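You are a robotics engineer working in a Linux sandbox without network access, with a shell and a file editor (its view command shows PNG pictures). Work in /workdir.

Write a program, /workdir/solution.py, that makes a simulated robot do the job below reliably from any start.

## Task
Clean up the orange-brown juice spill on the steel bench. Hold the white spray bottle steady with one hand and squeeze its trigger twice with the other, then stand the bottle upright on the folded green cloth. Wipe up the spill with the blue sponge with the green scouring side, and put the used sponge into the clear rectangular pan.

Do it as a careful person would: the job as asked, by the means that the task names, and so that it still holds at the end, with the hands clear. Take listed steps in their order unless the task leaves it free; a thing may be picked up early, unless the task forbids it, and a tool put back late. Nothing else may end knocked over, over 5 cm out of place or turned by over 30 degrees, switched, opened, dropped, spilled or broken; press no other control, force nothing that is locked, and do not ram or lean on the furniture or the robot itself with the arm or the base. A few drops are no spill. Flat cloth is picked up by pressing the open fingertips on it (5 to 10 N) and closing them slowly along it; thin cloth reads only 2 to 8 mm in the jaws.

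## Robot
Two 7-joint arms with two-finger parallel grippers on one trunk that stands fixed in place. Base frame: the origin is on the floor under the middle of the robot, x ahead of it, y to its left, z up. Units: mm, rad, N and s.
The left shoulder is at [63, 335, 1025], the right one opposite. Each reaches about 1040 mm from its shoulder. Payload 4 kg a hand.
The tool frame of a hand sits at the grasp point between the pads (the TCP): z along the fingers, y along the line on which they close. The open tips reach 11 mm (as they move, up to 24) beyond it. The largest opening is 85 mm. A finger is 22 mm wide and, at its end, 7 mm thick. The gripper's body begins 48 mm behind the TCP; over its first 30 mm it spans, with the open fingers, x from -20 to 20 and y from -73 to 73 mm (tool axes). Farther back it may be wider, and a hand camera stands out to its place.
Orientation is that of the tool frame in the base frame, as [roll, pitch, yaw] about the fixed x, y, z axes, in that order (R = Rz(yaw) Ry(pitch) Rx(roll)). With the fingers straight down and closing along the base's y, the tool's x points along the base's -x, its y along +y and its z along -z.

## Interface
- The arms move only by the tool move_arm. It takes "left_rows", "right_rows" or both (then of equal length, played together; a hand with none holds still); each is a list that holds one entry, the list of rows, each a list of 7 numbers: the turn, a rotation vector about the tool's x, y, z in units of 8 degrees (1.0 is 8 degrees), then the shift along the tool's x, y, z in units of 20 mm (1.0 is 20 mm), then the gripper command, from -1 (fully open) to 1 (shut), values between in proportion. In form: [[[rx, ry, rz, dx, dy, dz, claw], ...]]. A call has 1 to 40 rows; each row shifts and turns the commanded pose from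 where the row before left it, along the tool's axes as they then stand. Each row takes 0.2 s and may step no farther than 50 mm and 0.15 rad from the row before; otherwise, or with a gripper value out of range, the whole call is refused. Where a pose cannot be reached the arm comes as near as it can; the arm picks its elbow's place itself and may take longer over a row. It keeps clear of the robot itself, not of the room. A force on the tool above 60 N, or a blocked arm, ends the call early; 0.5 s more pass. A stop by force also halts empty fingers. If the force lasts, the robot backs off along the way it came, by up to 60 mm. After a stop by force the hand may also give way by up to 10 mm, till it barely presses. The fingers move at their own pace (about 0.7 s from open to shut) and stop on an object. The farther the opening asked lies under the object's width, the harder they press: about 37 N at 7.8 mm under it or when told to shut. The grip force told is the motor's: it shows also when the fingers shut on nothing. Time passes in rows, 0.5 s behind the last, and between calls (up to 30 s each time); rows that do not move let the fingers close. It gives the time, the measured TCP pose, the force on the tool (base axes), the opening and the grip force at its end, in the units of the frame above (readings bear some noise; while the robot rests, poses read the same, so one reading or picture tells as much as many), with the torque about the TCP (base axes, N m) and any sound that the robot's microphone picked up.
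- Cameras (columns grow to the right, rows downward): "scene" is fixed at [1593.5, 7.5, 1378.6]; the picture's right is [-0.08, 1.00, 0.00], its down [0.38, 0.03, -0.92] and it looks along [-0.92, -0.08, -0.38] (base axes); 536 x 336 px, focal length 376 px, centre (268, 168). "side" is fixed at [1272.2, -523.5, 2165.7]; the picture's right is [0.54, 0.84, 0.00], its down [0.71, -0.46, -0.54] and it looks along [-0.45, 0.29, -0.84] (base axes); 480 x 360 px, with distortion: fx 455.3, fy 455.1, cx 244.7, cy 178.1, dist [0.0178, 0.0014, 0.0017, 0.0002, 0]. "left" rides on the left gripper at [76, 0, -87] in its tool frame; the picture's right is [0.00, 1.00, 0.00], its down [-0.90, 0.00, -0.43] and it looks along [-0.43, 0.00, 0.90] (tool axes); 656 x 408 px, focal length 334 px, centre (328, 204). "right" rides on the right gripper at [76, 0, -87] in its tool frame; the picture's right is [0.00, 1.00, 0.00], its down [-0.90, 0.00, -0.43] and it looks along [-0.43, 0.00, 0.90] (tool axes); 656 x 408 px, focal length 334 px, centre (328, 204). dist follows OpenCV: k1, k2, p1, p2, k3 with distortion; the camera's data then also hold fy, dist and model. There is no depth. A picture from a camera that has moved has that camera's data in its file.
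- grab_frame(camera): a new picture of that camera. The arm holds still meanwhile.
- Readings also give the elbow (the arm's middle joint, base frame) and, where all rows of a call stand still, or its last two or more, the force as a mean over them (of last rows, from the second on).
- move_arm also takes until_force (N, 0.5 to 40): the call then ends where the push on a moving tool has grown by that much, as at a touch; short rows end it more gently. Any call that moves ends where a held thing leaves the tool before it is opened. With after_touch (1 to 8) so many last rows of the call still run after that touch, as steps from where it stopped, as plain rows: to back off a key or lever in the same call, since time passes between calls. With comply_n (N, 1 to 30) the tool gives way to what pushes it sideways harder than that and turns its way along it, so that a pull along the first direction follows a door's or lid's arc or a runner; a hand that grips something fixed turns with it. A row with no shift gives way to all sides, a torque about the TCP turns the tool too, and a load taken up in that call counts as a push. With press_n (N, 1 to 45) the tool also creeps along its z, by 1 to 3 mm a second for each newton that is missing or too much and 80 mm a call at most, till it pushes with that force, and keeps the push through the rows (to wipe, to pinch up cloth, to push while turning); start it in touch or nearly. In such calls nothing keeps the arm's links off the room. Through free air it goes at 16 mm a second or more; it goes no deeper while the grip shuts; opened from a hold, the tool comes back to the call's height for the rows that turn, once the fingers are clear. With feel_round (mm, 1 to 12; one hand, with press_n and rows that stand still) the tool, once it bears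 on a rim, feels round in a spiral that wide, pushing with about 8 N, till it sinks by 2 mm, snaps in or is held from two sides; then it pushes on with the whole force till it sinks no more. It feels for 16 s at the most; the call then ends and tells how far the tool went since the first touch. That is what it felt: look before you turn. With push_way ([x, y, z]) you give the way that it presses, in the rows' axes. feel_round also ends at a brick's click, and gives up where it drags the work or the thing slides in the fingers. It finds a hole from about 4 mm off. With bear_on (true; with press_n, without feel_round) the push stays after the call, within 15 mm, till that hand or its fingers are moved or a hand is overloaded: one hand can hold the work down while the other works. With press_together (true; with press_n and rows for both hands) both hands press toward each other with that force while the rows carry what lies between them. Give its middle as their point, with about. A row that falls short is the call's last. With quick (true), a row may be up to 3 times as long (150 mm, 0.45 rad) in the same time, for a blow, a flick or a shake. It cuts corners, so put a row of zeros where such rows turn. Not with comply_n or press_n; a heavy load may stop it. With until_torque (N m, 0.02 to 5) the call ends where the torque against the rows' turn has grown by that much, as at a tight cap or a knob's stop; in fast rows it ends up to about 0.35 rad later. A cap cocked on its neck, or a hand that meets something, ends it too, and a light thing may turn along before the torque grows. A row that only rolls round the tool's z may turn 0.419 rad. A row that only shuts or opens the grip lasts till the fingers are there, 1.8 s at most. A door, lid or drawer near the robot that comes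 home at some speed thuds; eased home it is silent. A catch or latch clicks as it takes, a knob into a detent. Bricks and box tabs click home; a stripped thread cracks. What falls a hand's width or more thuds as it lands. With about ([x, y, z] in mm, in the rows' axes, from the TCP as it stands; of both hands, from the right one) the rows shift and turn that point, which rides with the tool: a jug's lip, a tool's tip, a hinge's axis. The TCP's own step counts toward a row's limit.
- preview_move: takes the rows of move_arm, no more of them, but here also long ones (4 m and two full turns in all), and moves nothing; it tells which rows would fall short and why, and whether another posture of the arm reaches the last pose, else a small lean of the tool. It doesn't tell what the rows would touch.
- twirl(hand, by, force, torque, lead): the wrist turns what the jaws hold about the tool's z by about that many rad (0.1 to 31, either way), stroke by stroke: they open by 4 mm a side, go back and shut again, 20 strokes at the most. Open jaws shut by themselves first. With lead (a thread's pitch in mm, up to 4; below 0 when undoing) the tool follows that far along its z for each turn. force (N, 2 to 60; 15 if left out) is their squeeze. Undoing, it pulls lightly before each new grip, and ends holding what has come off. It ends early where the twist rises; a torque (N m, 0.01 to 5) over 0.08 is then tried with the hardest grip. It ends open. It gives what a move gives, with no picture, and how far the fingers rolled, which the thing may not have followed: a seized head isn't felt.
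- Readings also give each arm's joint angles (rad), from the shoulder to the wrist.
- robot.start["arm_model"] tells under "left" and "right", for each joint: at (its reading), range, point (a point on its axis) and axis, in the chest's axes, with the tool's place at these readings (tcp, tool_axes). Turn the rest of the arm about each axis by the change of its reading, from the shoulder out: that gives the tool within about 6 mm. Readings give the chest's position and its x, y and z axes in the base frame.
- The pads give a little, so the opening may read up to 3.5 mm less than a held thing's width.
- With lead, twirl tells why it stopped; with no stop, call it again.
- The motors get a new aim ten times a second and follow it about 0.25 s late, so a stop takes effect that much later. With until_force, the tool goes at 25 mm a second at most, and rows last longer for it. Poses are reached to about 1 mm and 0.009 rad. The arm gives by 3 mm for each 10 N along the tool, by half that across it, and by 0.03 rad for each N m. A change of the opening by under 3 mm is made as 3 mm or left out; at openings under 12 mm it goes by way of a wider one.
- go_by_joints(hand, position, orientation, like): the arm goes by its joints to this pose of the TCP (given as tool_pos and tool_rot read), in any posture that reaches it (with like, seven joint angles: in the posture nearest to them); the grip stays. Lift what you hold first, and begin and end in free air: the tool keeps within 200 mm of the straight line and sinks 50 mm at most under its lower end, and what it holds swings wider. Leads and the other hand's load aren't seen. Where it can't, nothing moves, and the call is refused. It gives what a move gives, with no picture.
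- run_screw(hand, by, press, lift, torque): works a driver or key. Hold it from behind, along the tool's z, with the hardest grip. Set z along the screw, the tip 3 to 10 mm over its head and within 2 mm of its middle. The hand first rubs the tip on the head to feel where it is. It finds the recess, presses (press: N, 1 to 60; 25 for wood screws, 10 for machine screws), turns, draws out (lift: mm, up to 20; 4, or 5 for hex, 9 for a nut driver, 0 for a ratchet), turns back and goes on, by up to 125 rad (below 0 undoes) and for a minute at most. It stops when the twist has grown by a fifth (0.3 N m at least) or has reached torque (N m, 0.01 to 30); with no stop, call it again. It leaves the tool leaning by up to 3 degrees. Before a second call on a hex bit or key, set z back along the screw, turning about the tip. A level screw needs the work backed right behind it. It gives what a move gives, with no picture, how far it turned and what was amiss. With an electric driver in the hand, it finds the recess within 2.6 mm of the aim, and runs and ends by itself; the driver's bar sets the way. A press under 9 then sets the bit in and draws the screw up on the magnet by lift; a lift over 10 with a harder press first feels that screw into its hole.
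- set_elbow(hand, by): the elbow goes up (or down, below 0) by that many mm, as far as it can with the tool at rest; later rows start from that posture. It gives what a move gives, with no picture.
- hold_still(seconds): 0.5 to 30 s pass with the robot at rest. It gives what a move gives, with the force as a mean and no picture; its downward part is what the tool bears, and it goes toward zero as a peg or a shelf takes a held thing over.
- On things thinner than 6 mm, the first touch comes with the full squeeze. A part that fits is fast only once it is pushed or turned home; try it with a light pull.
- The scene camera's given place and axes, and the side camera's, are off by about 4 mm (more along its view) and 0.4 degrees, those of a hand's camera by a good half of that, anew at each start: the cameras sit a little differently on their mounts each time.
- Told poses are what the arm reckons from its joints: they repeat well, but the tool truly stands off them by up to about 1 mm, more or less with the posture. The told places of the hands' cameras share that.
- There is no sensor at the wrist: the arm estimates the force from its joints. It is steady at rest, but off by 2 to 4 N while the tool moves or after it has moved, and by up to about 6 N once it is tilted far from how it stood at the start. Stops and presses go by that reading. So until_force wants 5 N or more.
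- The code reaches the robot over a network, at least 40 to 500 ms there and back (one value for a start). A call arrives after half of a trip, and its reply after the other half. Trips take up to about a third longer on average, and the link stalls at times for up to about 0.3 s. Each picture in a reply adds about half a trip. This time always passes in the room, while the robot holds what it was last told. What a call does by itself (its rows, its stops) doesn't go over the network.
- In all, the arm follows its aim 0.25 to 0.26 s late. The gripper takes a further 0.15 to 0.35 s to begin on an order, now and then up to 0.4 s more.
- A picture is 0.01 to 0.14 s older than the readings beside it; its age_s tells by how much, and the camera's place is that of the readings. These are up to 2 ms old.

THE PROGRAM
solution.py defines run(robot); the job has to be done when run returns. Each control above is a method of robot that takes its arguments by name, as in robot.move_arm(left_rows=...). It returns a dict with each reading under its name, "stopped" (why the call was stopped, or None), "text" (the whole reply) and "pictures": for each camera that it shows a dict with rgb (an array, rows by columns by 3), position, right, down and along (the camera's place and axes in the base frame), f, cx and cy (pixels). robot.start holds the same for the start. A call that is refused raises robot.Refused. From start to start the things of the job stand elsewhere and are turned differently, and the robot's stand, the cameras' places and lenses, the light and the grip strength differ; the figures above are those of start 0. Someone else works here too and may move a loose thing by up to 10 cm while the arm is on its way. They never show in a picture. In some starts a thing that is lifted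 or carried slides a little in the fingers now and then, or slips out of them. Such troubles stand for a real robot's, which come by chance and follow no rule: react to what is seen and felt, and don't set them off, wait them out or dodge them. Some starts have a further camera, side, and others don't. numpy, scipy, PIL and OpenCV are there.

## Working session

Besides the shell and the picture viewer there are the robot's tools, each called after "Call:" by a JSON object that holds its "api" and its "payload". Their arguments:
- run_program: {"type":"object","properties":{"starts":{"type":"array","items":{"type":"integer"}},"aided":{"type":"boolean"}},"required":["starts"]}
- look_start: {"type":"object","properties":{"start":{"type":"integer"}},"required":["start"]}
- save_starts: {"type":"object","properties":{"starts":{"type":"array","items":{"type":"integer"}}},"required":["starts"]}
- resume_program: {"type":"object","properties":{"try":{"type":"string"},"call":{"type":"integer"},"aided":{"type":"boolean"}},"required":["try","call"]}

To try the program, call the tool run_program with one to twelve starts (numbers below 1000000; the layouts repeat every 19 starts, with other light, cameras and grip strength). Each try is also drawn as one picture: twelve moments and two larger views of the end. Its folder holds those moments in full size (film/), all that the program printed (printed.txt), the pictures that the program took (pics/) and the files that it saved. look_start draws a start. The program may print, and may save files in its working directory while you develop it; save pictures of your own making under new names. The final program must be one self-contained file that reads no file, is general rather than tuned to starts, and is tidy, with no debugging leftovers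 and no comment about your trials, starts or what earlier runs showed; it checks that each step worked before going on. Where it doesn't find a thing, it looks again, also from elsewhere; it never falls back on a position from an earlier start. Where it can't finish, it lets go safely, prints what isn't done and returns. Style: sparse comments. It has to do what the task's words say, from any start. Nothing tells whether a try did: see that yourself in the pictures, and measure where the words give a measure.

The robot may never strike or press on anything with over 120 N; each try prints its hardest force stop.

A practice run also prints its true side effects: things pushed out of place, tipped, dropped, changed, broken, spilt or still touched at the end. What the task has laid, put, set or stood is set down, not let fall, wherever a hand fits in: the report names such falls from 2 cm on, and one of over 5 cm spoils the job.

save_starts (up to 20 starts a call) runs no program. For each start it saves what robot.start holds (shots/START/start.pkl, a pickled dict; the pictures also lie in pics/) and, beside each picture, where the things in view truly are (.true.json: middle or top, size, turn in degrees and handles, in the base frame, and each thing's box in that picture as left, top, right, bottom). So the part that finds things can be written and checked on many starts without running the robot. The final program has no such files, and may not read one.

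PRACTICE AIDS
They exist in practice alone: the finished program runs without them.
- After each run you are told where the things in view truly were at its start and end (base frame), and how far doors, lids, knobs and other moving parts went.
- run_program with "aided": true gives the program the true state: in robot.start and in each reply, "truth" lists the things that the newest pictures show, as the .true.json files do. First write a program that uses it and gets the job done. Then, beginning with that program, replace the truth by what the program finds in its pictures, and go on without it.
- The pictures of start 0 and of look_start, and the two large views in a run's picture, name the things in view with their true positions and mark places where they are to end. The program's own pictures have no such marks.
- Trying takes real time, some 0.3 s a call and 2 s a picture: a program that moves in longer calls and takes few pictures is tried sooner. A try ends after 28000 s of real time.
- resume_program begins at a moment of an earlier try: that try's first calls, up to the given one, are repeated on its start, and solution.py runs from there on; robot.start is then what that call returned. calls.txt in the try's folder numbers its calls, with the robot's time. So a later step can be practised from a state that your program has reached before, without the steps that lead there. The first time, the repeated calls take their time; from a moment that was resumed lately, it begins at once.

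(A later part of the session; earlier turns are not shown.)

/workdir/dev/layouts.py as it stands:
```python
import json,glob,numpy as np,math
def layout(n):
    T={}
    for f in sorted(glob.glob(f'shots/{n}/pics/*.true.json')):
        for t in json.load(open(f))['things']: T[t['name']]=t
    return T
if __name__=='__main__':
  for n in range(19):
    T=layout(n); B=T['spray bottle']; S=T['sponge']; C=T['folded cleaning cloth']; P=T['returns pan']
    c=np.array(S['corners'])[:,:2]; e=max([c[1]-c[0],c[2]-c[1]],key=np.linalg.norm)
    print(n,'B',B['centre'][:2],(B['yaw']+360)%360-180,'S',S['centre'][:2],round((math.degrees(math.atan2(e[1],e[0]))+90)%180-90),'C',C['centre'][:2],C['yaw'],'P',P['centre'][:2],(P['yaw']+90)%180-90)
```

```bash
cd /workdir && cat src/a_geom.py src/c_arm.py
```

```text
"""Spray the spill, stand the bottle on the cloth, wipe up, and put the sponge into the pan.

Lengths are in mm and angles in degrees (joint angles in rad); poses are 4 x 4 matrices in the base frame.
"""
import contextlib
import itertools
import math
from collections import namedtuple

import cv2
import numpy as np
from scipy import ndimage
from scipy.spatial.transform import Rotation

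BENCH = 800.0
UP = np.array([0.0, 0.0, 1.0])


# ---------------------------------------------------------------- geometry

def unit(v):
    return np.asarray(v, float) / np.linalg.norm(v)


def wrap(angle):
    return (angle + 180) % 360 - 180


def shift(x, y, z):
    T = np.eye(4)
    T[:3, 3] = x, y, z
    return T


def turn(axis, angle):
    T = np.eye(4)
    i, j = (axis + 1) % 3, (axis + 2) % 3
    T[i, i] = T[j, j] = math.cos(math.radians(angle))
    T[j, i] = math.sin(math.radians(angle))
    T[i, j] = -T[j, i]
    return T


def roll(angle):
    return turn(0, angle)


def pitch(angle):
    return turn(1, angle)


def yaw(angle):
    return turn(2, angle)


def tool(x, y, z, heading, dip):
    """The tool pointing along a heading, dipped below the level, with its camera on top."""
    return shift(x, y, z) @ yaw(heading) @ pitch(dip + 90) @ yaw(180)


def standing(x, y, heading, height=0):
    return shift(x, y, BENCH + height) @ yaw(heading)


def raised(T, by):
    return shift(0, 0, by) @ T


def backed(T, by):
    return T @ shift(0, 0, -by)


def apply(T, points):
    return np.asarray(points, float) @ T[:3, :3].T + T[:3, 3]


def bearing(v):
    return math.degrees(math.atan2(v[1], v[0]))


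def turn_between(A, B):
    return Rotation.from_matrix(A[:3, :3].T @ B[:3, :3]).as_rotvec()


def gap(A, B):
    """Distance and angle between two poses."""
    return np.linalg.norm(A[:3, 3] - B[:3, 3]), math.degrees(np.linalg.norm(turn_between(A, B)))


def turned_about(T, point, rotvec):
    R = np.eye(4)
    R[:3, :3] = cv2.Rodrigues(np.asarray(rotvec, float))[0]
    return shift(*point) @ R @ shift(*-point) @ T


def in_steps(way, step, angle):
    """The poses after way[0] along straight lines through the way."""
    poses = []
    for A, B in zip(way, way[1:]):
        distance, turned = gap(A, B)
        n = max(1, math.ceil(max(distance / step, turned / angle)))
        rotvec = turn_between(A, B)
        for t in np.arange(1, n + 1) / n:
            T = shift(*(A[:3, 3] + t * (B[:3, 3] - A[:3, 3])))
            T[:3, :3] = A[:3, :3] @ cv2.Rodrigues(t * rotvec)[0]
            poses.append(T)
    return poses


def rounded_distance(x, y, half_x, half_y, radius):
    """Signed distance to a rectangle with round corners."""
    a, b = np.abs(x) - half_x + radius, np.abs(y) - half_y + radius
    return np.hypot(np.maximum(a, 0), np.maximum(b, 0)) + np.minimum(np.maximum(a, b), 0) - radius


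def best_of(found):
    """The pair (score, result) with the highest score."""
    return max(found, key=lambda f: f[0])


def ramp(value, low, high):
    return np.clip((value - low) / (high - low), 0, 1)


# ---------------------------------------------------------------- the arms

Box = namedtuple("Box", "pose low high")
Plan = namedtuple("Plan", "cost way joints note")
ROOM = [Box(np.eye(4), (480, -2000, 0), (2000, 2000, BENCH)), Box(np.eye(4), (-150, -500, 0), (200, 500, 760)),
        Box(np.eye(4), (-85, -35, 0), (-20, 35, 2000))]
CLUTTER = Box(np.eye(4), (520, -2000, 0), (2000, 2000, BENCH + 100))


class Trouble(Exception):
    """A step did not work."""


class Refusal(Trouble):
    """The robot did not take a call."""


def box_of(pose, shape):
    return Box(pose, (-shape[0], -shape[1], 0), shape)


def boxes_of_bottle(pose):
    return [Box(pose, (-54, -29, 0), (54, 29, 125)), Box(pose, (-42, -22, 125), (58, 22, 271))]


def clearance(points, radii, boxes, balls=()):
    """The least gap between the obstacles and balls at points[..., n, 3]."""
    least = np.full(points.shape[:-1], np.inf)
    for box in boxes:
        local = apply(np.linalg.inv(box.pose), points)
        out = np.maximum(box.low - local, local - box.high)
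        least = np.minimum(least, np.linalg.norm(np.maximum(out, 0), axis=-1) + np.minimum(out.max(-1), 0))
    for ball in balls:
        least = np.minimum(least, np.linalg.norm(points - ball[:3], axis=-1) - ball[3])
    return (least - radii).min(-1)


def zyz_angles(M):
    a, b, c = math.atan2(M[1, 2], M[0, 2]), math.acos(np.clip(M[2, 2], -1, 1)), math.atan2(M[2, 1], -M[2, 0])
    return (a, b, c), (a - math.copysign(math.pi, a), -b, c - math.copysign(math.pi, c))


class Chain:
    """An arm's kinematics, for many postures at once."""

    LINK_RADII = np.array([55, 55, 55, 55, 50, 50, 50])

    def __init__(self, start, side):
        model = start["arm_model"][side]
        axes, origin = np.array(start["chest axes"]).T, np.array(start["chest position"])
        self.at = np.array(model["at"])
        self.low, self.high = np.array(model["range"]).T
        self.points = np.array(model["point"]) @ axes.T + origin
        self.axes = np.array([unit(axes @ a) for a in model["axis"]])
        self.tcp = axes @ model["tcp"] + origin
        self.rot = Rotation.from_matrix(axes @ np.array(model["tool_axes"]).T).as_matrix()
        self.skews = [np.cross(np.eye(3), a) for a in self.axes]
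        tcp, _, P, A = (v[0] for v in self.forward(np.zeros((1, 7))))
        self.signs = np.sign(A.sum(1))
        self.shoulder = P[1]
        self.upper, self.fore, self.hand = np.diff([P[1, 2], P[3, 2], P[5, 2], tcp[2]])
        self.most_leverage = 1760       # at which the shoulder still lifts the full bottle

    def forward(self, q):
        """The tool's place and axes, and each joint's point and axis."""
        R, t = np.tile(np.eye(3), (len(q), 1, 1)), np.zeros((len(q), 3))
        P, A = np.empty((len(q), 7, 3)), np.empty((len(q), 7, 3))
        for i, K in enumerate(self.skews):
            d = (q[:, i] - self.at[i])[:, None, None]
            P[:, i], A[:, i] = R @ self.points[i] + t, R @ self.axes[i]
            R = R @ (np.eye(3) + np.sin(d) * K + (1 - np.cos(d)) * (K @ K))
            t = P[:, i] - R @ self.points[i]
        return R @ self.tcp + t, R @ self.rot, P, A

    def links(self, q):
        """Points along the upper arm and the forearm."""
        P = self.forward(q)[2]
        return np.stack([P[:, i] + t * (P[:, i + 2] - P[:, i]) for i in (1, 3) for t in (0.25, 0.5, 0.75, 1)], 1)[:, :7]

    def toward(self, q, T):
        """One least-motion step toward a pose, as the arm's own control takes it, and the error before it."""
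        tcp, rot, P, A = self.forward(q)
        J = np.concatenate([np.cross(A, tcp[:, None] - P) / 1000, A], 2)
        E = T[:3, :3] @ rot.transpose(0, 2, 1)
        error = np.hstack([(T[:3, 3] - tcp) / 1000, (E[:, [2, 0, 1], [1, 2, 0]] - E[:, [1, 2, 0], [2, 0, 1]]) / 2])
        w = np.linalg.solve(J.transpose(0, 2, 1) @ J + 1e-5 * np.eye(6), error[..., None])
        return q + (J @ w)[..., 0], np.linalg.norm(error, axis=1)

    def limbs(self, T):
        """The directions of the upper arm and the forearm for raised elbows that bring the tool to a pose."""
        wrist = T[:3, 3] - self.hand * T[:3, 2] - self.shoulder
        d, v = np.linalg.norm(wrist), unit(wrist)
        along = (self.upper ** 2 - self.fore ** 2 + d * d) / (2 * d)
        high, across = unit(UP - v * v[2]), math.sqrt(max(self.upper ** 2 - along ** 2, 1))
        swivel = np.radians(np.arange(-60, 61, 15))[:, None]
        elbows = v * along + across * (np.cos(swivel) * high + np.sin(swivel) * np.cross(v, high))
        return elbows / self.upper, (wrist - elbows) / self.fore

    def leverage(self, upper, fore, hand):
        """The summed lever arms of elbow, wrist and tool about the shoulder, from the limbs' directions."""
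        outward = upper[..., :2] / np.linalg.norm(upper[..., :2], axis=-1, keepdims=True)
        return ((3 * self.upper * upper + 2 * self.fore * fore + self.hand * hand)[..., :2] * outward).sum(-1)

    def leverage_at(self, q):
        tcp, _, P, _ = self.forward(q)
        return self.leverage((P[:, 3] - P[:, 1]) / self.upper, (P[:, 5] - P[:, 3]) / self.fore, (tcp - P[:, 5]) / self.hand)

    def strain(self, T, heavy=False):
        """A quick measure of how near a pose lies to the arm's limits; infinite beyond them."""
        stretch = np.linalg.norm(T[:3, 3] - self.hand * T[:3, 2] - self.shoulder) / (self.upper + self.fore)
        if not 0.36 < stretch < 0.992:
            return np.inf
        upper, fore = self.limbs(T)
        bend = math.acos(min((fore @ T[:3, 2]).max(), 1))
        spare = self.most_leverage - self.leverage(upper, fore, T[:3, 2])[2:-2].min() if heavy else np.inf
        if bend > 1.9 or spare < 0:
            return np.inf
        return 2 * (ramp(stretch, 0.93, 0.99) + ramp(stretch, 0.5, 0.36) + ramp(spare, 100, 0)) + 3 * ramp(bend, 1.45, 1.9)

    def slack(self, q):
        return np.minimum(q - self.low, self.high - q).min(-1)

    def postures(self, T):
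        """Postures with the elbow up that reach a pose."""
        found = []
        for u, f in zip(*self.limbs(T)):
            n = unit(np.cross(u, f))
            upper, fore = (np.column_stack([np.cross(n, w), n, w]) for w in (u, f))
            for a, b in itertools.product(zyz_angles(upper), zyz_angles(fore.T @ T[:3, :3] @ np.diag([-1, -1, 1]))):
                found.append(np.array([*a, math.acos(min(u @ f, 1)), *b]) * self.signs)
        q = np.array(found)
        for _ in range(5):
            q, error = self.toward(q, T)
        return q[(error < 2e-3) & (self.slack(q) > 0.1)]

    def track(self, q, poses):
        """The joint paths on which the postures would follow the poses, and their worst errors."""
        path, worst = [q], np.zeros(len(q))
        for T in poses:
            for _ in range(3):
                q, error = self.toward(q, T)
            worst = np.maximum(worst, error)
            path.append(q)
        return np.stack(path, 1), worst


class Link:
    """The robot and its latest readings."""

    def __init__(self, robot):
        self.robot, self.readings = robot, robot.start

    def call(self, name, **arguments):
        try:
            reply = getattr(self.robot, name)(**arguments)
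        except self.robot.Refused as refusal:
            raise Refusal(f"{name} was refused: {refusal}") from refusal
        self.readings = {**self.readings, **reply}
        return reply


class Arm:
    def __init__(self, link, side):
        self.link, self.side, self.other = link, side, None
        self.chain = Chain(link.readings, side)
        self.out = 1 if side == "left" else -1
        self.claw = -1.0
        self.held = self.hold = self.width = None       # what it holds, its pose in the tool frame, its width

    def read(self, name):
        return self.link.readings[f"{self.side}_{name}"]

    @property
    def pose(self):
        T = shift(*self.read("tool_pos"))
        T[:3, :3] = Rotation.from_euler("xyz", self.read("tool_rot")).as_matrix()
        return T

    @property
    def joints(self):
        return np.array(self.read("joint angles"))

    @property
    def opening(self):
        return self.read("gripper_width")

    def balls(self):
        """Balls that cover the arm and its hand as they stand."""
        links = np.column_stack([self.chain.links(self.joints[None])[0], Chain.LINK_RADII])
        return np.vstack([placed(self.pose, hand_balls(self.opening)), links])

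    def play(self, rows, **options):
        """Runs rows; returns why they were stopped, or None."""
        for i in range(0, len(rows), 40):
            chunk = [[float(v) for v in row] for row in rows[i:i + 40]]
            stopped = self.link.call("move_arm", **{f"{self.side}_rows": [chunk]}, **options)["stopped"]
            if stopped:
                return stopped
        return None

    def follow(self, way, step=35, angle=6, **options):
        """Goes along straight lines through the way; returns why it was stopped, or None."""
        poses = [self.pose]
        poses += in_steps(poses + list(way), step, angle)
        rows = [[*np.degrees(turn_between(A, B)) / 8, *(np.linalg.inv(A) @ B)[:3, 3] / 20, self.claw]
                for A, B in zip(poses, poses[1:])]
        return self.play(rows, **options)

    def move(self, *way, **options):
        stopped = self.follow(way, **options)
        distance, angle = gap(self.pose, way[-1])
        if not stopped and (distance > 3 or angle > 2):
            stopped = self.follow(way[-1:], **options)
            distance, angle = gap(self.pose, way[-1])
        if stopped or distance > 8 or angle > 4:
            raise Trouble(f"the {self.side} hand did not arrive: {stopped or 'it fell short'}")

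    def grip(self, opening):
        self.claw = float(np.clip(1 - 2 * opening / 85, -1, 1))
        self.play([[0, 0, 0, 0, 0, 0, self.claw]])

    def settle(self):
        """Lets the fingers come to rest."""
        self.link.call("hold_still", seconds=0.8)

    def effort(self, way, boxes, opening=85, heavy=False):
        """A quick measure of how awkward poses are; infinite where the hand cannot get to them."""
        strain = 0
        for T in way:
            strain = max(strain, self.chain.strain(T, heavy))
            if np.isinf(strain):
                return strain
        hand = hand_balls(opening)
        room = clearance(np.array([apply(T, hand[:, :3]) for T in way]), hand[:, 3], ROOM[1:] + boxes).min()
        return strain + 2 * ramp(room, 25, 0) if room > 0 else np.inf

    def plan(self, choices, boxes, opening=None, here=False, heavy=False):
        """The cheapest of the choices (cost, way, note) with a posture to begin it in, or None.

        With here, the way is joined from the present pose and posture.
        """
        hand = hand_balls(self.opening if opening is None else opening)
        others = self.other.balls()
        best = None
        for base, way, note in sorted(choices, key=lambda c: c[0])[:40]:
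            if best and base >= best.cost - 0.5:
                break
            if np.isinf(base) or any(np.isinf(self.chain.strain(T)) for T in way):
                continue
            poses = [self.pose if here else way[0]]
            poses += in_steps(poses + list(way), 30, 5)
            points = np.array([apply(T, hand[:, :3]) for T in poses[1:]])
            room = clearance(points, hand[:, 3], ROOM[1:] + boxes, others).min()
            q = self.joints[None] if here else self.chain.postures(way[0])
            if room < 0 or not len(q):
                continue
            path, error = self.chain.track(q, poses[1:])
            links = self.chain.links(path.reshape(-1, 7)).reshape(len(q), -1, 7, 3)
            link_room = clearance(links, Chain.LINK_RADII, ROOM + boxes, others).min(1)
            slack = self.chain.slack(path[:, 1:]).min(1)
            jerk = np.abs(np.diff(path, axis=1)).max((1, 2))
            elbow = links[:, :, 3]
            cost = (base + 2 * ramp(room, 20, 0) + 2 * ramp(link_room, 70, 0) + 4 * ramp(slack, 0.45, 0)
                    + 5 * np.maximum(jerk - 0.15, 0) + ramp(elbow[..., 2].min(1), 1200, 1000)
                    + ramp((self.out * elbow[..., 1]).min(1), 200, 0) + 0.15 * np.abs(q - self.joints).sum(1))
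            if heavy:
                spare = self.chain.most_leverage - self.chain.leverage_at(path.reshape(-1, 7)).reshape(len(q), -1)[:, 1:].max(1)
                cost += np.where(spare > 0, ramp(spare, 60, 0), np.inf)
            cost[(error > 0.02) | (slack < 0.06) | (jerk > 0.5) | (link_room < 5)] = np.inf
            if cost.min() < (best.cost if best else np.inf):
                best = Plan(cost.min(), list(way), None if here else q[cost.argmin()], note)
        return best

    def joint_room(self, postures, boxes):
        """The gap to the obstacles at each of the postures."""
        hand = hand_balls(self.opening)
        tcp, rot = self.chain.forward(postures)[:2]
        points = np.hstack([hand[:, :3] @ rot.transpose(0, 2, 1) + tcp[:, None], self.chain.links(postures)])
        return clearance(points, np.r_[hand[:, 3], Chain.LINK_RADII], ROOM + boxes + [CLUTTER], self.other.balls())

    def joint_route(self, goal, boxes):
        """Postures that lead to the goal through free air; detours raise the upper arm and straighten the elbow."""
        start = self.joints
        wanted = min(45, self.joint_room(np.array([start, goal]), boxes).min() - 2)

        def lifted(q, by, open_by):
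            return q - np.array([0, by * np.sign(math.cos(q[2])), 0, open_by, 0, 0, 0])

        routes = [[goal]]
        for by, open_by in ((0.15, 0), (0.3, 0), (0.15, 0.3), (0.5, 0), (0.4, 0.4), (0, -0.5), (0.5, -0.4)):
            routes += [[lifted((start + goal) / 2, by, open_by), goal],
                       [lifted(start, by, open_by), lifted(goal, by, open_by), goal]]
        best = (-np.inf, None)
        for route in routes:
            if self.chain.slack(np.array(route)).min() > 0.05:
                path = np.vstack([np.linspace(a, b, 30) for a, b in zip([start] + route, route)])
                room = self.joint_room(path, boxes).min()
                if room >= wanted:
                    return route
                best = best_of([best, (room, route)])
        if best[0] < 10:
            raise Trouble(f"there is no free way for the {self.side} arm")
        return best[1]

    def hop(self, goal, splits=5):
        """Goes to a posture in pieces that keep the tool near a straight line; tells whether the arm took each."""
        path = np.linspace(self.joints, goal, 11)
        tcp, rot = self.chain.forward(path)[:2]
        line = np.linspace(tcp[0], tcp[-1], 11)
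        straight = np.linalg.norm(tcp - line, axis=1).max() < 110 and tcp[:, 2].min() > line[:, 2].min() - 30
        if straight or not splits:
            try:
                reply = self.link.call("go_by_joints", hand=self.side, position=tcp[-1].tolist(), like=goal.tolist(),
                                       orientation=Rotation.from_matrix(rot[-1]).as_euler("xyz").tolist())
                if reply["stopped"]:
                    raise Trouble(f"the {self.side} arm was stopped: {reply['stopped']}")
                return np.abs(self.joints - goal).max() < 0.3
            except Refusal:
                if not splits:
                    raise
        middle = max(path[[5, 4, 6, 3, 7]], key=lambda q: min(*np.abs(q[[1, 5]]), 0.3))
        return self.hop(middle, splits - 1) and self.hop(goal, splits - 1)

    def begin(self, plan, boxes):
        """Goes to the plan's first pose, in its posture."""
        if plan.joints is None:
            self.move(plan.way[0])
            return
        for _ in range(4):
            if all(self.hop(q) for q in self.joint_route(plan.joints, boxes)) or max(gap(self.pose, plan.way[0])) < 5:
                return
        raise Trouble(f"the {self.side} arm did not take its posture")

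    def go(self, choices, boxes):
        """Goes through free air to the best of the poses (cost, pose)."""
        choices = [(cost, [T], None) for cost, T in choices]
        plan, straight = self.plan(choices, boxes), self.plan(choices, boxes, here=True)
        if straight and (not plan or straight.cost < plan.cost + 1.5):
            plan = straight
        if not plan:
            raise Trouble(f"the {self.side} hand cannot get where it should")
        self.begin(plan, boxes)
```

```bash
cd /workdir && cat dev/fake.py dev/spy.py dev/drop.py dev/ed.py; nproc
```

```text
import sys,pickle,time,traceback,io,contextlib,os
os.environ['OMP_NUM_THREADS']='1';os.environ['OPENBLAS_NUM_THREADS']='1'
sys.path.insert(0,'dev')
exec(''.join(open(f'src/{n}.py').read() for n in('a_geom','b_vision','c_arm','d_job')))
from layouts import layout
np.set_printoptions(precision=1,suppress=True,linewidth=200)
START=pickle.load(open('shots/0/start.pkl','rb'))
SPILLS=pickle.load(open('dev/spills.pkl','rb')) if os.path.exists('dev/spills.pkl') else {}
def world(n,rng=None):
    T=layout(n); B=T['spray bottle']; S=T['sponge']; C=T['folded cleaning cloth']; P=T['returns pan']
    c=np.array(S['corners'])[:,:2]; e=max([c[1]-c[0],c[2]-c[1]],key=np.linalg.norm)
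    W={'bottle':standing(*B['centre'][:2],B['yaw']+180),'sponge':standing(*S['centre'][:2],bearing(e)),'cloth':standing(*C['centre'][:2],C['yaw']),'pan':standing(*P['centre'][:2],P['yaw'])}
    sp=SPILLS.get(n,np.array([min(max(P['centre'][0]+30,690),788),max(-190,P['centre'][1]+200)]))
    if rng is not None:
        R={'bottle':55,'sponge':50,'cloth':95,'pan':95}
        for k in W:
            for _ in range(50):
                a=rng.uniform(0,6.3); r=rng.uniform(0,100) if rng.random()<0.5 else 0
                T=shift(r*math.cos(a),r*math.sin(a),0)@W[k]@yaw(rng.uniform(0,360))
                if T[0,3]>590 and all(np.linalg.norm((T-W[o])[:2,3])>R[k]+R[o]+10 for o in W if o!=k) and np.linalg.norm(T[:2,3]-sp)>R[k]+50: W[k]=T; break
    pts=np.array([(x,y) for x in range(-45,46,3) for y in range(-45,46,3) if (x/42)**2+(y/45)**2<=1])+sp
    return W,pts
class Fake:
    class Refused(Exception): pass
    def __init__(s,W):
        s.neck=False; s.W=W; s.ch={h:Chain(START,h) for h in('left','right')}; s.q={h:np.array(START[h+'_joint angles']) for h in s.ch}
        s.w={h:85. for h in s.ch}; s.f={h:0. for h in s.ch}; s.held={h:None for h in s.ch}; s.t=0; s.start={**START,**s.reply()}; s.worst={}; s.ev=[]
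    def pose(s,h):
        p,R=s.ch[h].forward(s.q[h][None])[:2]; T=shift(*p[0]); T[:3,:3]=R[0]; return T
    def reply(s,stopped=None,text=''):
        r={'stopped':stopped,'text':text,'t':s.t}
        for h in s.ch:
            T=s.pose(h); r.update({h+'_tool_pos':T[:3,3],h+'_tool_rot':Rotation.from_matrix(T[:3,:3]).as_euler('xyz'),h+'_joint angles':s.q[h],h+'_gripper_width':s.w[h],h+'_grasp_force':s.f[h]})
        return r
    def note(s,k,v):
        if v<s.worst.get(k,(1e9,))[0]: s.worst[k]=(round(float(v),2),round(s.t))
    def balls(s,h): return np.vstack([placed(s.pose(h),hand_balls(s.w[h])),np.column_stack([s.ch[h].links(s.q[h][None])[0],Chain.LINK_RADII])])
    def check(s,h):
        if s.held[h]: s.W[s.held[h][0]]=s.pose(h)@s.held[h][1]
        b=s.balls(h); s.note('slack',s.ch[h].slack(s.q[h])); s.note('arms',clearance(b[:,:3],b[:,3],[],s.balls('left' if h=='right' else 'right')))
        s.note('room',clearance(b[:,:3],b[:,3],ROOM[1:]))
        for k,T in s.W.items():
            if np.linalg.norm(apply(T,(0,0,200 if k=='bottle' and (h=='right' and s.held['left'] or s.w[h]<50 and s.pose(h)[2,3]>970) else 50))-s.pose(h)[:3,3])>135:
                s.note(k,clearance(b[:,:3],b[:,3],boxes_of_bottle(T) if k=='bottle' else [box_of(T,SHAPES[k])]))
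    def go_by_joints(s,hand,position,orientation,like):
        d=np.abs(np.array(like)-s.q[hand]).max()
        for q in np.linspace(s.q[hand],like,12): s.q[hand]=q; s.check(hand)
        s.t+=3*d+.5; return s.reply()
    def hold_still(s,seconds): s.t+=seconds; return s.reply()
    def move_arm(s,left_rows=None,right_rows=None,until_force=None,**k):
        h='left' if left_rows else 'right'; rows=(left_rows or right_rows)[0]; T=s.pose(h); text=''; ch=s.ch[h]
        assert len(rows)<=40
        for r in rows:
            assert np.linalg.norm(r[3:6])*20<=50 and np.linalg.norm(r[:3])*math.radians(8)<=0.15 and abs(r[6])<=1,r
            D=shift(*np.array(r[3:6])*20); D[:3,:3]=Rotation.from_rotvec(np.radians(np.array(r[:3])*8)).as_matrix(); T=T@D
            for _ in range(4):
                q=ch.toward(s.q[h][None],T)[0][0]; s.q[h]=np.clip(s.q[h]+np.clip(q-s.q[h],-.3,.3),ch.low,ch.high)
            s.t+=.2; w=(1-r[6])*42.5; s.w[h]=w; s.f[h]=0; P=s.pose(h)
            if s.held[h] and w>(40 if s.neck else 60):
                k=s.held[h][0]; W=s.W[k]; s.W[k]=standing(*W[:2,3],bearing(W[:3,0]),20*(k=='bottle' and W[2,3]>810)); s.held[h]=None; s.ev.append(f'put {k} {W[:3,3]} {bearing(W[:3,0]):.0f}')
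            if not s.held[h] and w<55:
                for k,z in(('bottle',98),('sponge',34))+((('bottle',190),) if w<5 else ()):
                    if np.linalg.norm(apply(s.W[k],(0,0,z))-P[:3,3])<20 and not(k=='sponge' and w<40):
                        if k=='sponge':
                            s.ev.append(f'skew{(bearing(s.W[k][:3,1])-bearing(P[:3,1])+90)%180-90:.0f} cant{math.degrees(math.asin(P[2,1])):.0f} lean{math.degrees(math.acos(-P[2,2])):.0f}')
                            lean=math.degrees(math.atan2(P[2,0],-P[2,2])); s.W[k]=P@np.linalg.inv(sponge_grip(lean))
                        s.neck=z==190; s.held[h]=(k,np.linalg.inv(P)@s.W[k]); s.ev.append(f'{h[0]} takes {k}{"NECK"*s.neck} h{heading_of(P):.0f}')
                if s.held['left'] and h=='right' and np.linalg.norm(apply(s.W['bottle'],(10,0,202))-P[:3,3])<15 and w<48: s.w[h]=48; s.f[h]=30; text='heard: click'
            if s.held[h]: s.w[h],s.f[h]=(27 if s.neck else 56.4,37) if s.held[h][0]=='bottle' else (w,5)
            s.check(h)
            if until_force and s.held[h]:
                k=s.held[h][0]; W=s.W[k]; floor=820 if k=='bottle' and np.linalg.norm((W-s.W['cloth'])[:2,3])<80 else 801
                if W[2,3]<floor: return s.reply('force')
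        s.t+=.5; return s.reply(None,text)
def trial(n,seed=None):
    W,pts=world(n,None if seed is None else np.random.default_rng(seed)); F=Fake(W)
    desc=' '.join(f'{k[0]}({T[0,3]:.0f},{T[1,3]:.0f},{bearing(T[:3,0]):.0f})' for k,T in W.items())
    class V:
        plain=1
        def sample(s,a,p): return np.ones(p.shape[:-1])
    Job.look=lambda s,*a:[V()]; Job.find=lambda s,name,v,known,near=None: F.W[name].copy() if name=='bottle' or near is None else min((F.W[name]@yaw(a) for a in(0,180)),key=lambda T:gap(T,near)[1])
    Job.merge_bottle_views=lambda s,v,b,f:f
    globals().update(camera_offset=lambda *a:0,View=lambda *a:0)
    g=globals(); g['find_spill']=lambda v:pts; g['share_seen']=lambda *a:1; g['find_traces']=lambda v,s:[]; g['refit_bottle']=lambda v,p,m=None:(1,F.W['bottle'].copy())
    for nm in('plan_spraying','plan_turning'):
        if not hasattr(Job,'_'+nm): setattr(Job,'_'+nm,getattr(Job,nm))
        def f(s,nm=nm):
            r=getattr(s,'_'+nm)(); p=r[1] if nm=='plan_turning' else r; F.ev.append(nm[5]+(f'{p.cost:.1f}'+('' if p.note.lift else 'SLIDE') if p else '-')); return r
        setattr(Job,nm,f)
    g['ATTEMPTS']=4
    t=time.time(); o=io.StringIO()
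    with contextlib.redirect_stdout(o):
        try: run(F)
        except Exception: print(traceback.format_exc()[-600:])
    out=o.getvalue().strip().split('\n'); ok=out==['The job is done.']; bad={k:v for k,v in F.worst.items() if v[0]<(0.05 if k=='slack' else 5)}
    return ok and not bad,f"{n}/{seed} {desc} cpu{time.time()-t:.0f} t{F.t:.0f} {'' if ok else out[:3]+out[-1:]} {bad or ''}\n      "+'; '.join(F.ev[:16])
if __name__=='__main__':
    from multiprocessing import Pool
    if sys.argv[1]=='r': jobs=[(s%19,s) for s in range(int(sys.argv[2]),int(sys.argv[3]))]
    elif sys.argv[1]=='s': jobs=[(int(s)%19,int(s)) for s in sys.argv[2:]]
    else: jobs=[(int(a),) for a in sys.argv[1:]]
    with Pool(2) as p: R=p.starmap(trial,jobs,1)
    for ok,txt in R:
        if not ok or sys.argv[1]!='r': print(txt)
    print(sum(r[0] for r in R),'of',len(R))


import builtins, pickle, time, traceback
np.set_printoptions(precision=1, suppress=True, linewidth=200)
LOG = open('log.txt', 'w')
def log(*a): builtins.print(*a, file=LOG, flush=True)
def print(*a): log('PRINT', *a); builtins.print(*a)
NAMES = {'spray bottle': 'bottle', 'sponge': 'sponge', 'folded cleaning cloth': 'cloth', 'returns pan': 'pan'}
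TRUE, RAW, NV, CALLS = {}, {}, [0], [0]
def true_pose(k, t):
    if k == 'sponge':
        C = np.array(t['corners'])[:, :2]; e = max([C[1]-C[0], C[2]-C[1]], key=np.linalg.norm)
        return shift(*t['centre'][:2], t['centre'][2]-16) @ yaw(bearing(e))
    if k == 'bottle':
        if t['tilt'] > 60 and not LY: LY.append(1); log('   lying', t)
        return shift(*t['centre']) @ yaw(t['yaw']+180) @ pitch(t['tilt']) @ shift(-1.5, 0, -135)
    return shift(*t['centre'][:2], t['foot_top_z'][0]) @ yaw(t['yaw'])
JOB = []; LY = []
_ji = Job.__init__
def ji(self, robot): _ji(self, robot); JOB.append(self); log('offsets', *self.offsets.values())
Job.__init__ = ji
_call = Link.call
def call(self, name, **k):
    CALLS[0] += 1
    try: r = _call(self, name, **k)
    except Trouble as e: log('  !! refused', e); raise
    o = ''
    for t in r.get('truth') or []:
        n = NAMES.get(t['name'])
        if n:
            if n in RAW and np.linalg.norm(np.array(t['centre'])-RAW[n]['centre']) > 1.5: o += f" | {n} {np.round(t['centre']).astype(int)}" + (f" y{t['yaw']:.0f} t{t.get('tilt')}" if 'yaw' in t else '')
            RAW[n] = t; TRUE[n] = true_pose(n, t)
    heard = [l for l in r['text'].split('\n') if l.startswith('heard')]
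    h = k.get('hand') or k.get('camera') or ('left' if 'left_rows' in k else 'right'); R = self.readings
    n = len((k.get(h+'_rows') or [[]])[0])
    if name == 'go_by_joints':
        dq = np.abs(np.array(R[h+'_joint angles']) - k['like']).max()
        de = np.linalg.norm(getattr(JOB[0], h).chain.forward(np.array([k['like']]))[2][0, 3] - R[h+'_elbow'])
        if dq > 0.15: o += f' dq{dq:.2f} elbow{de:.0f} ' + str(np.round(k['like'], 2).tolist()) + str(R[h+'_joint angles'])
    if name == 'move_arm' and JOB and getattr(JOB[0], h).held == 'bottle': o += f" lev{getattr(JOB[0], h).chain.leverage_at(np.array([R[h+'_joint angles']]))[0]:.0f}"
    if name != 'grab_frame' or o or heard:
        log(f"  {CALLS[0]} t{R['t']} {name[:2]}{n or ''} {h[0]} {np.round(R[h+'_tool_pos']).astype(int)} F{np.round(R[h+'_contact_force']).astype(int)} w{R[h+'_gripper_width']} g{R[h+'_grasp_force']}{o}", *heard, (r['stopped'] or '').replace('stopped in ', '').replace('the force on the tool changed by as much as was asked', 'TOUCH').split(';')[0][:100])
    return r
Link.call = call
_init = View.__init__
def init(self, picture, hands=(), blinds=(), offset=(0, 0, 0)):
    _init(self, picture, hands, blinds, offset)
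    if not len(hands): return
    self.id = NV[0]; NV[0] += 1
    pickle.dump(dict(picture={**picture, 'rgb': cv2.imencode('.png', np.asarray(picture['rgb']))[1]}, hands=hands, blinds=blinds, offset=offset, true=dict(TRUE), raw=dict(RAW)), open(f'v{self.id:03d}.pkl', 'wb'))
View.__init__ = init
def errs(n, T):
    if T is None: return 'NONE'
    if n == 'bottle' and lies(T) and n in RAW: return f"LYING centre {apply(T, (1.5, 0, 135))} true {RAW[n]['centre']} axis {bearing(T[:3,2]):.0f} up {T[2,1:3].round(2).tolist()}"
    if n not in TRUE: return f'at {T[:3,3]} {bearing(T[:3,0]):.0f}'
    per = dict(bottle=360, cloth=90).get(n, 180); U = TRUE[n]
    return f"at {T[:3,3]} {bearing(T[:3,0]):.0f} err {np.linalg.norm((T-U)[:2,3]):.1f} {(bearing(T[:3,0])-bearing(U[:3,0])+per/2)%per-per/2:.1f}"
FINDS = []
def spied(fname, nameof):
    f = globals()[fname]
    def g(views, *a, **k):
        t = time.process_time(); r = f(views, *a, **k); n = nameof(a)
        if 'bottle' in fname and DEPTH[0]: return r
        log(f"    SEE {fname} {n} v{[v.id for v in views]} q{r[0]:.2f} {errs(n, r[1])} ({time.process_time()-t:.1f}s)")
        FINDS.append((fname, n, [v.id for v in views], [x for x in a if isinstance(x, (np.ndarray, type(None)))], r)); pickle.dump(FINDS, open('finds.pkl', 'wb'))
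        return r
    globals()[fname] = g
DEPTH = [0]
def nested(fname):
    f = globals()[fname]
    def g(*a, **k):
        DEPTH[0] += 1
        try: return f(*a, **k)
        finally: DEPTH[0] -= 1
    globals()[fname] = g; spied(fname, lambda a: 'bottle')
for n in ('find_standing_bottle', 'find_fallen_bottle', 'refind_bottle', 'find_held_bottle'): nested(n)
spied('refit_bottle', lambda a: 'bottle'); spied('find_pan', lambda a: 'pan')
spied('find_sponge', lambda a: 'sponge'); spied('find_cloth', lambda a: 'cloth')
_fs, _ft = find_spill, find_traces
def find_spill(views):
    s = _fs(views); log('    SEE spill', None if s is None else (s.mean(0), np.ptp(s, axis=0))); pickle.dump(s, open('spill.pkl', 'wb')); return s
def find_traces(views, spill):
    s = _ft(views, spill); log('    SEE traces', [v.id for v in views], None if s is None else len(s), s.mean(0) if s is not None and len(s) else ''); return s
def traced(n):
    f = getattr(Job, n)
    def g(self, *a, **k):
        log('>', n, *[x.side if isinstance(x, Arm) else x for x in a if isinstance(x, (str, Arm))]); r = f(self, *a, **k)
        p = r[1] if isinstance(r, tuple) and len(r) == 2 else r
        if n.startswith('plan'): log('   plan cost', p and round(p.cost, 1))
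        return r
    setattr(Job, n, g)
for n in 'survey take shift_to plan_spraying plan_turning plan_wiping plan_fetching spray squeeze stand_bottle wipe stow_sponge free_hands let_go set_down plan_righting right_bottle put_aside'.split():
    if hasattr(Job, n): traced(n)
_run = run
def run(robot):
    try: _run(robot)
    except Exception: log(traceback.format_exc()); raise
ATTEMPTS = 8

_carry = Job.carry
DROPPED = []
def carry(self, arm, *way):
    tilt = math.degrees(math.acos(min(1, (way[-1] @ arm.hold)[2, 2])))
    if arm.held == 'bottle' and tilt > 30 and not DROPPED:
        DROPPED.append(1); rng = np.random.default_rng(int(abs(self.seen['pan'][1, 3]) * 10))
        _carry(self, arm, *way[:-1]); part = in_steps([way[-2], way[-1]], 22, 4); k = int(rng.integers(5, len(part)))
        _carry(self, arm, part[k]); shut = rng.random() < 0.7; log('DROP at', 4 * (k + 1), shut)
        rows = [[0] * 6 + [1 - 2 * 64 / 85]] * 2 + [[0] * 6 + [1]] * 5 if shut else [[0] * 6 + [-1]] * 6
        arm.play(rows)
        if not shut: arm.grip(0)
        self.check_hold(arm)
    _carry(self, arm, *way)
Job.carry = carry

def sub(path, old, new, count=1):
    s=open(path).read()
    assert s.count(old)>=1, (path, old[:60])
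    open(path,'w').write(s.replace(old,new) if count==0 else s.replace(old,new,count))
def between(path, a, b, new):
    s=open(path).read(); i=s.index(a); j=s.index(b,i)
    open(path,'w').write(s[:i]+new+s[j:])
a='src/a_geom.py'; b='src/b_vision.py'; c='src/c_arm.py'; d='src/d_job.py'
2
```

```bash
cd /workdir && time timeout 570 python3 dev/fake.py $(seq 0 18) 2>&1 | cut -c1-260
```

```text
0/None b(619,17,-106) s(662,171,172) c(713,416,-141) p(672,-497,-33) cpu4 t166  
      s1.2; l takes bottle h-106; put bottle [713. 416. 818.] -45; skew-8 cant-0 lean34; r takes sponge h-0; put sponge [ 672.  -497.   806.4] 20
1/None b(676,152,-88) s(659,-231,-96) c(772,398,176) p(749,-454,-111) cpu4 t160  
      s1.3; l takes bottle h-88; put bottle [772. 398. 818.] -45; skew0 cant0 lean27; r takes sponge h84; put sponge [ 749.  -454.   802.3] 20
2/None b(650,-54,65) s(834,-35,109) c(680,477,105) p(763,-458,-180) cpu17 t233  
      s-; t1.2; r takes bottle h65; put bottle [725.2  60.2 797.5] 45; s4.4; l takes bottle h45; put bottle [680. 477. 818.] -30; skew-10 cant-0 lean45; l takes sponge h-61; put sponge [685.2 -19.8 798. ] -30; skew-0 cant-0 lean34; r takes sponge h-30; put spo
3/None b(649,229,6) s(704,71,157) c(671,434,-165) p(749,-336,-88) cpu14 t206  
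      s-; t2.8; r takes bottle h6; put bottle [649. 229. 798.] 30; s4.4; l takes bottle h30; put bottle [671.  434.  817.1] -45; skew-0 cant-0 lean34; r takes sponge h-23; put sponge [ 749.  -336.   806.4] 40
4/None b(628,-21,120) s(794,29,98) c(693,552,119) p(702,-556,-165) cpu14 t252  
      s-; t6.1; l takes bottleNECK h30; put bottle [681.5 -14.9 798. ] 30; s4.1; l takes bottle h30; put bottle [693. 552. 818.] -30; skew-10 cant-0 lean45; l takes sponge h-72; put sponge [681.5  65.1 798. ] -0; skew-0 cant-0 lean20; r takes sponge h0; put sp
5/None b(732,436,128) s(654,169,122) c(687,639,80) p(685,-480,36) cpu13 t254  
      s-; t4.8; l takes bottleNECK h38; put bottle [732. 436. 798.] 60; s2.8; l takes bottle h60; put bottle [687. 639. 818.] -30; skew-0 cant-0 lean25; l takes sponge h-58; put sponge [679.4 117.3 798. ] 30; skew0 cant-0 lean20; r takes sponge h30; put sponge
6/None b(656,220,150) s(720,-81,-108) c(725,437,101) p(743,-568,-72) cpu10 t223  
      s-; t7.6; l takes bottleNECK h60; put bottle [719.7 219.5 798. ] 45; s3.1; l takes bottle h45; put bottle [725. 437. 818.] -45; skew0 cant0 lean34; r takes sponge h72; put sponge [ 743.  -568.   806.4] -20
7/None b(669,151,-106) s(788,-56,-145) c(723,428,-139) p(694,-447,177) cpu7 t179  
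      s-; t1.5; r takes bottle h74; put bottle [679.7  62.3 798. ] -90; s0.7; l takes bottle h-90; put bottle [723. 428. 818.] -45; skew0 cant0 lean27; r takes sponge h35; put sponge [ 694.  -447.   806.4] -50
8/None b(586,164,-6) s(757,-74,-103) c(684,352,89) p(643,-420,-72) cpu16 t219  
      s-; t2.5; r takes bottle h-6; put bottle [628.2 176.5 798. ] 30; s4.7; l takes bottle h30; put bottle [684. 352. 818.] -45; skew0 cant0 lean34; r takes sponge h77; put sponge [ 643.  -420.   810.4] -20
9/None b(590,172,21) s(621,-8,117) c(657,541,53) p(650,-383,-108) cpu19 t213  
      s-; t9.5; r takes bottle h21; put bottle [629.7 189.3 798. ] 30; s4.7; l takes bottle h30; put bottle [657. 541. 818.] -45; skew8 cant0 lean20; r takes sponge h109; put sponge [ 650.  -383.   798.2] 20
10/None b(905,-2,67) s(709,83,147) c(735,324,-89) p(731,-378,118) cpu9 t201  
      s-; t9.0SLIDE; l takes bottleNECK h-23; put bottle [741.  -58.  796.7] 15; s3.8; l takes bottle h15; put bottle [735. 324. 818.] -45; skew-15 cant-0 lean34; r takes sponge h-18; put sponge [ 731.  -378.   810.4] -10
11/None b(624,105,-57) s(770,5,136) c(667,572,-161) p(720,-409,91) cpu4 t170  
      s2.8; l takes bottle h-57; put bottle [667.  572.  817.1] -45; skew-15 cant-0 lean34; r takes sponge h-29; put sponge [ 720.  -409.   810.4] -40
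12/None b(727,185,116) s(755,51,148) c(739,473,-22) p(653,-509,-107) cpu12 t220  
      s-; t5.1; l takes bottleNECK h26; put bottle [727. 185. 798.] 45; s3.4; l takes bottle h45; put bottle [739.  473.  817.1] -45; skew-15 cant-0 lean34; r takes sponge h-17; put sponge [ 653.  -509.   806.4] 20
13/None b(683,76,-19) s(626,-132,-132) c(712,431,-9) p(663,-397,25) cpu6 t169  
      s5.9; l takes bottle h-19; put bottle [712. 431. 818.] -45; skew-0 cant-0 lean34; r takes sponge h48; put sponge [ 663.  -397.   806.4] -30
14/None b(690,60,-58) s(831,124,-107) c(752,441,-166) p(719,-328,5) cpu9 t194  
      s1.4; l takes bottle h-58; put bottle [752. 441. 818.] -45; skew18 cant0 lean45; r takes sponge h55; put sponge [689.  72. 798.] 60; skew0 cant0 lean20; r takes sponge h60; put sponge [ 719.  -328.   802.3] -40
15/None b(698,-25,32) s(629,-174,180) c(662,345,107) p(759,-346,-9) cpu4 t174  
      s4.0; l takes bottle h32; put bottle [662. 345. 818.] -45; skew-0 cant-0 lean34; r takes sponge h0; put sponge [ 759.  -346.   806.4] 40
16/None b(610,162,158) s(734,8,164) c(653,515,22) p(672,-438,29) cpu11 t204  
      s-; t5.3; r takes bottle h-22; put bottle [610. 162. 798.] -90; s0.7; l takes bottle h-90; put bottle [653. 515. 818.] -45; skew-0 cant-0 lean34; r takes sponge h-16; put sponge [ 672.  -438.   810.4] -20
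17/None b(750,147,-154) s(863,-15,-114) c(706,317,-4) p(767,-427,-89) cpu7 t190  
      s-; t5.1; r takes bottle h26; put bottle [728.  50. 798.] -90; s1.1; l takes bottle h-90; put bottle [706. 317. 818.] -60; skew15 cant0 lean34; r takes sponge h51; put sponge [ 767.  -427.   806.4] -40
18/None b(702,43,-109) s(711,-89,-165) c(673,318,-112) p(718,-555,148) cpu8 t181  
      s-; t0.9; r takes bottle h71; put bottle [688.  50. 798.] -90; s0.9; l takes bottle h-90; put bottle [673.  318.  817.1] -60; skew0 cant0 lean27; r takes sponge h15; put sponge [ 718.  -555.   802.3] 20
19 of 19
real	1m37.282s
user	2m55.923s
sys	0m0.281s
```

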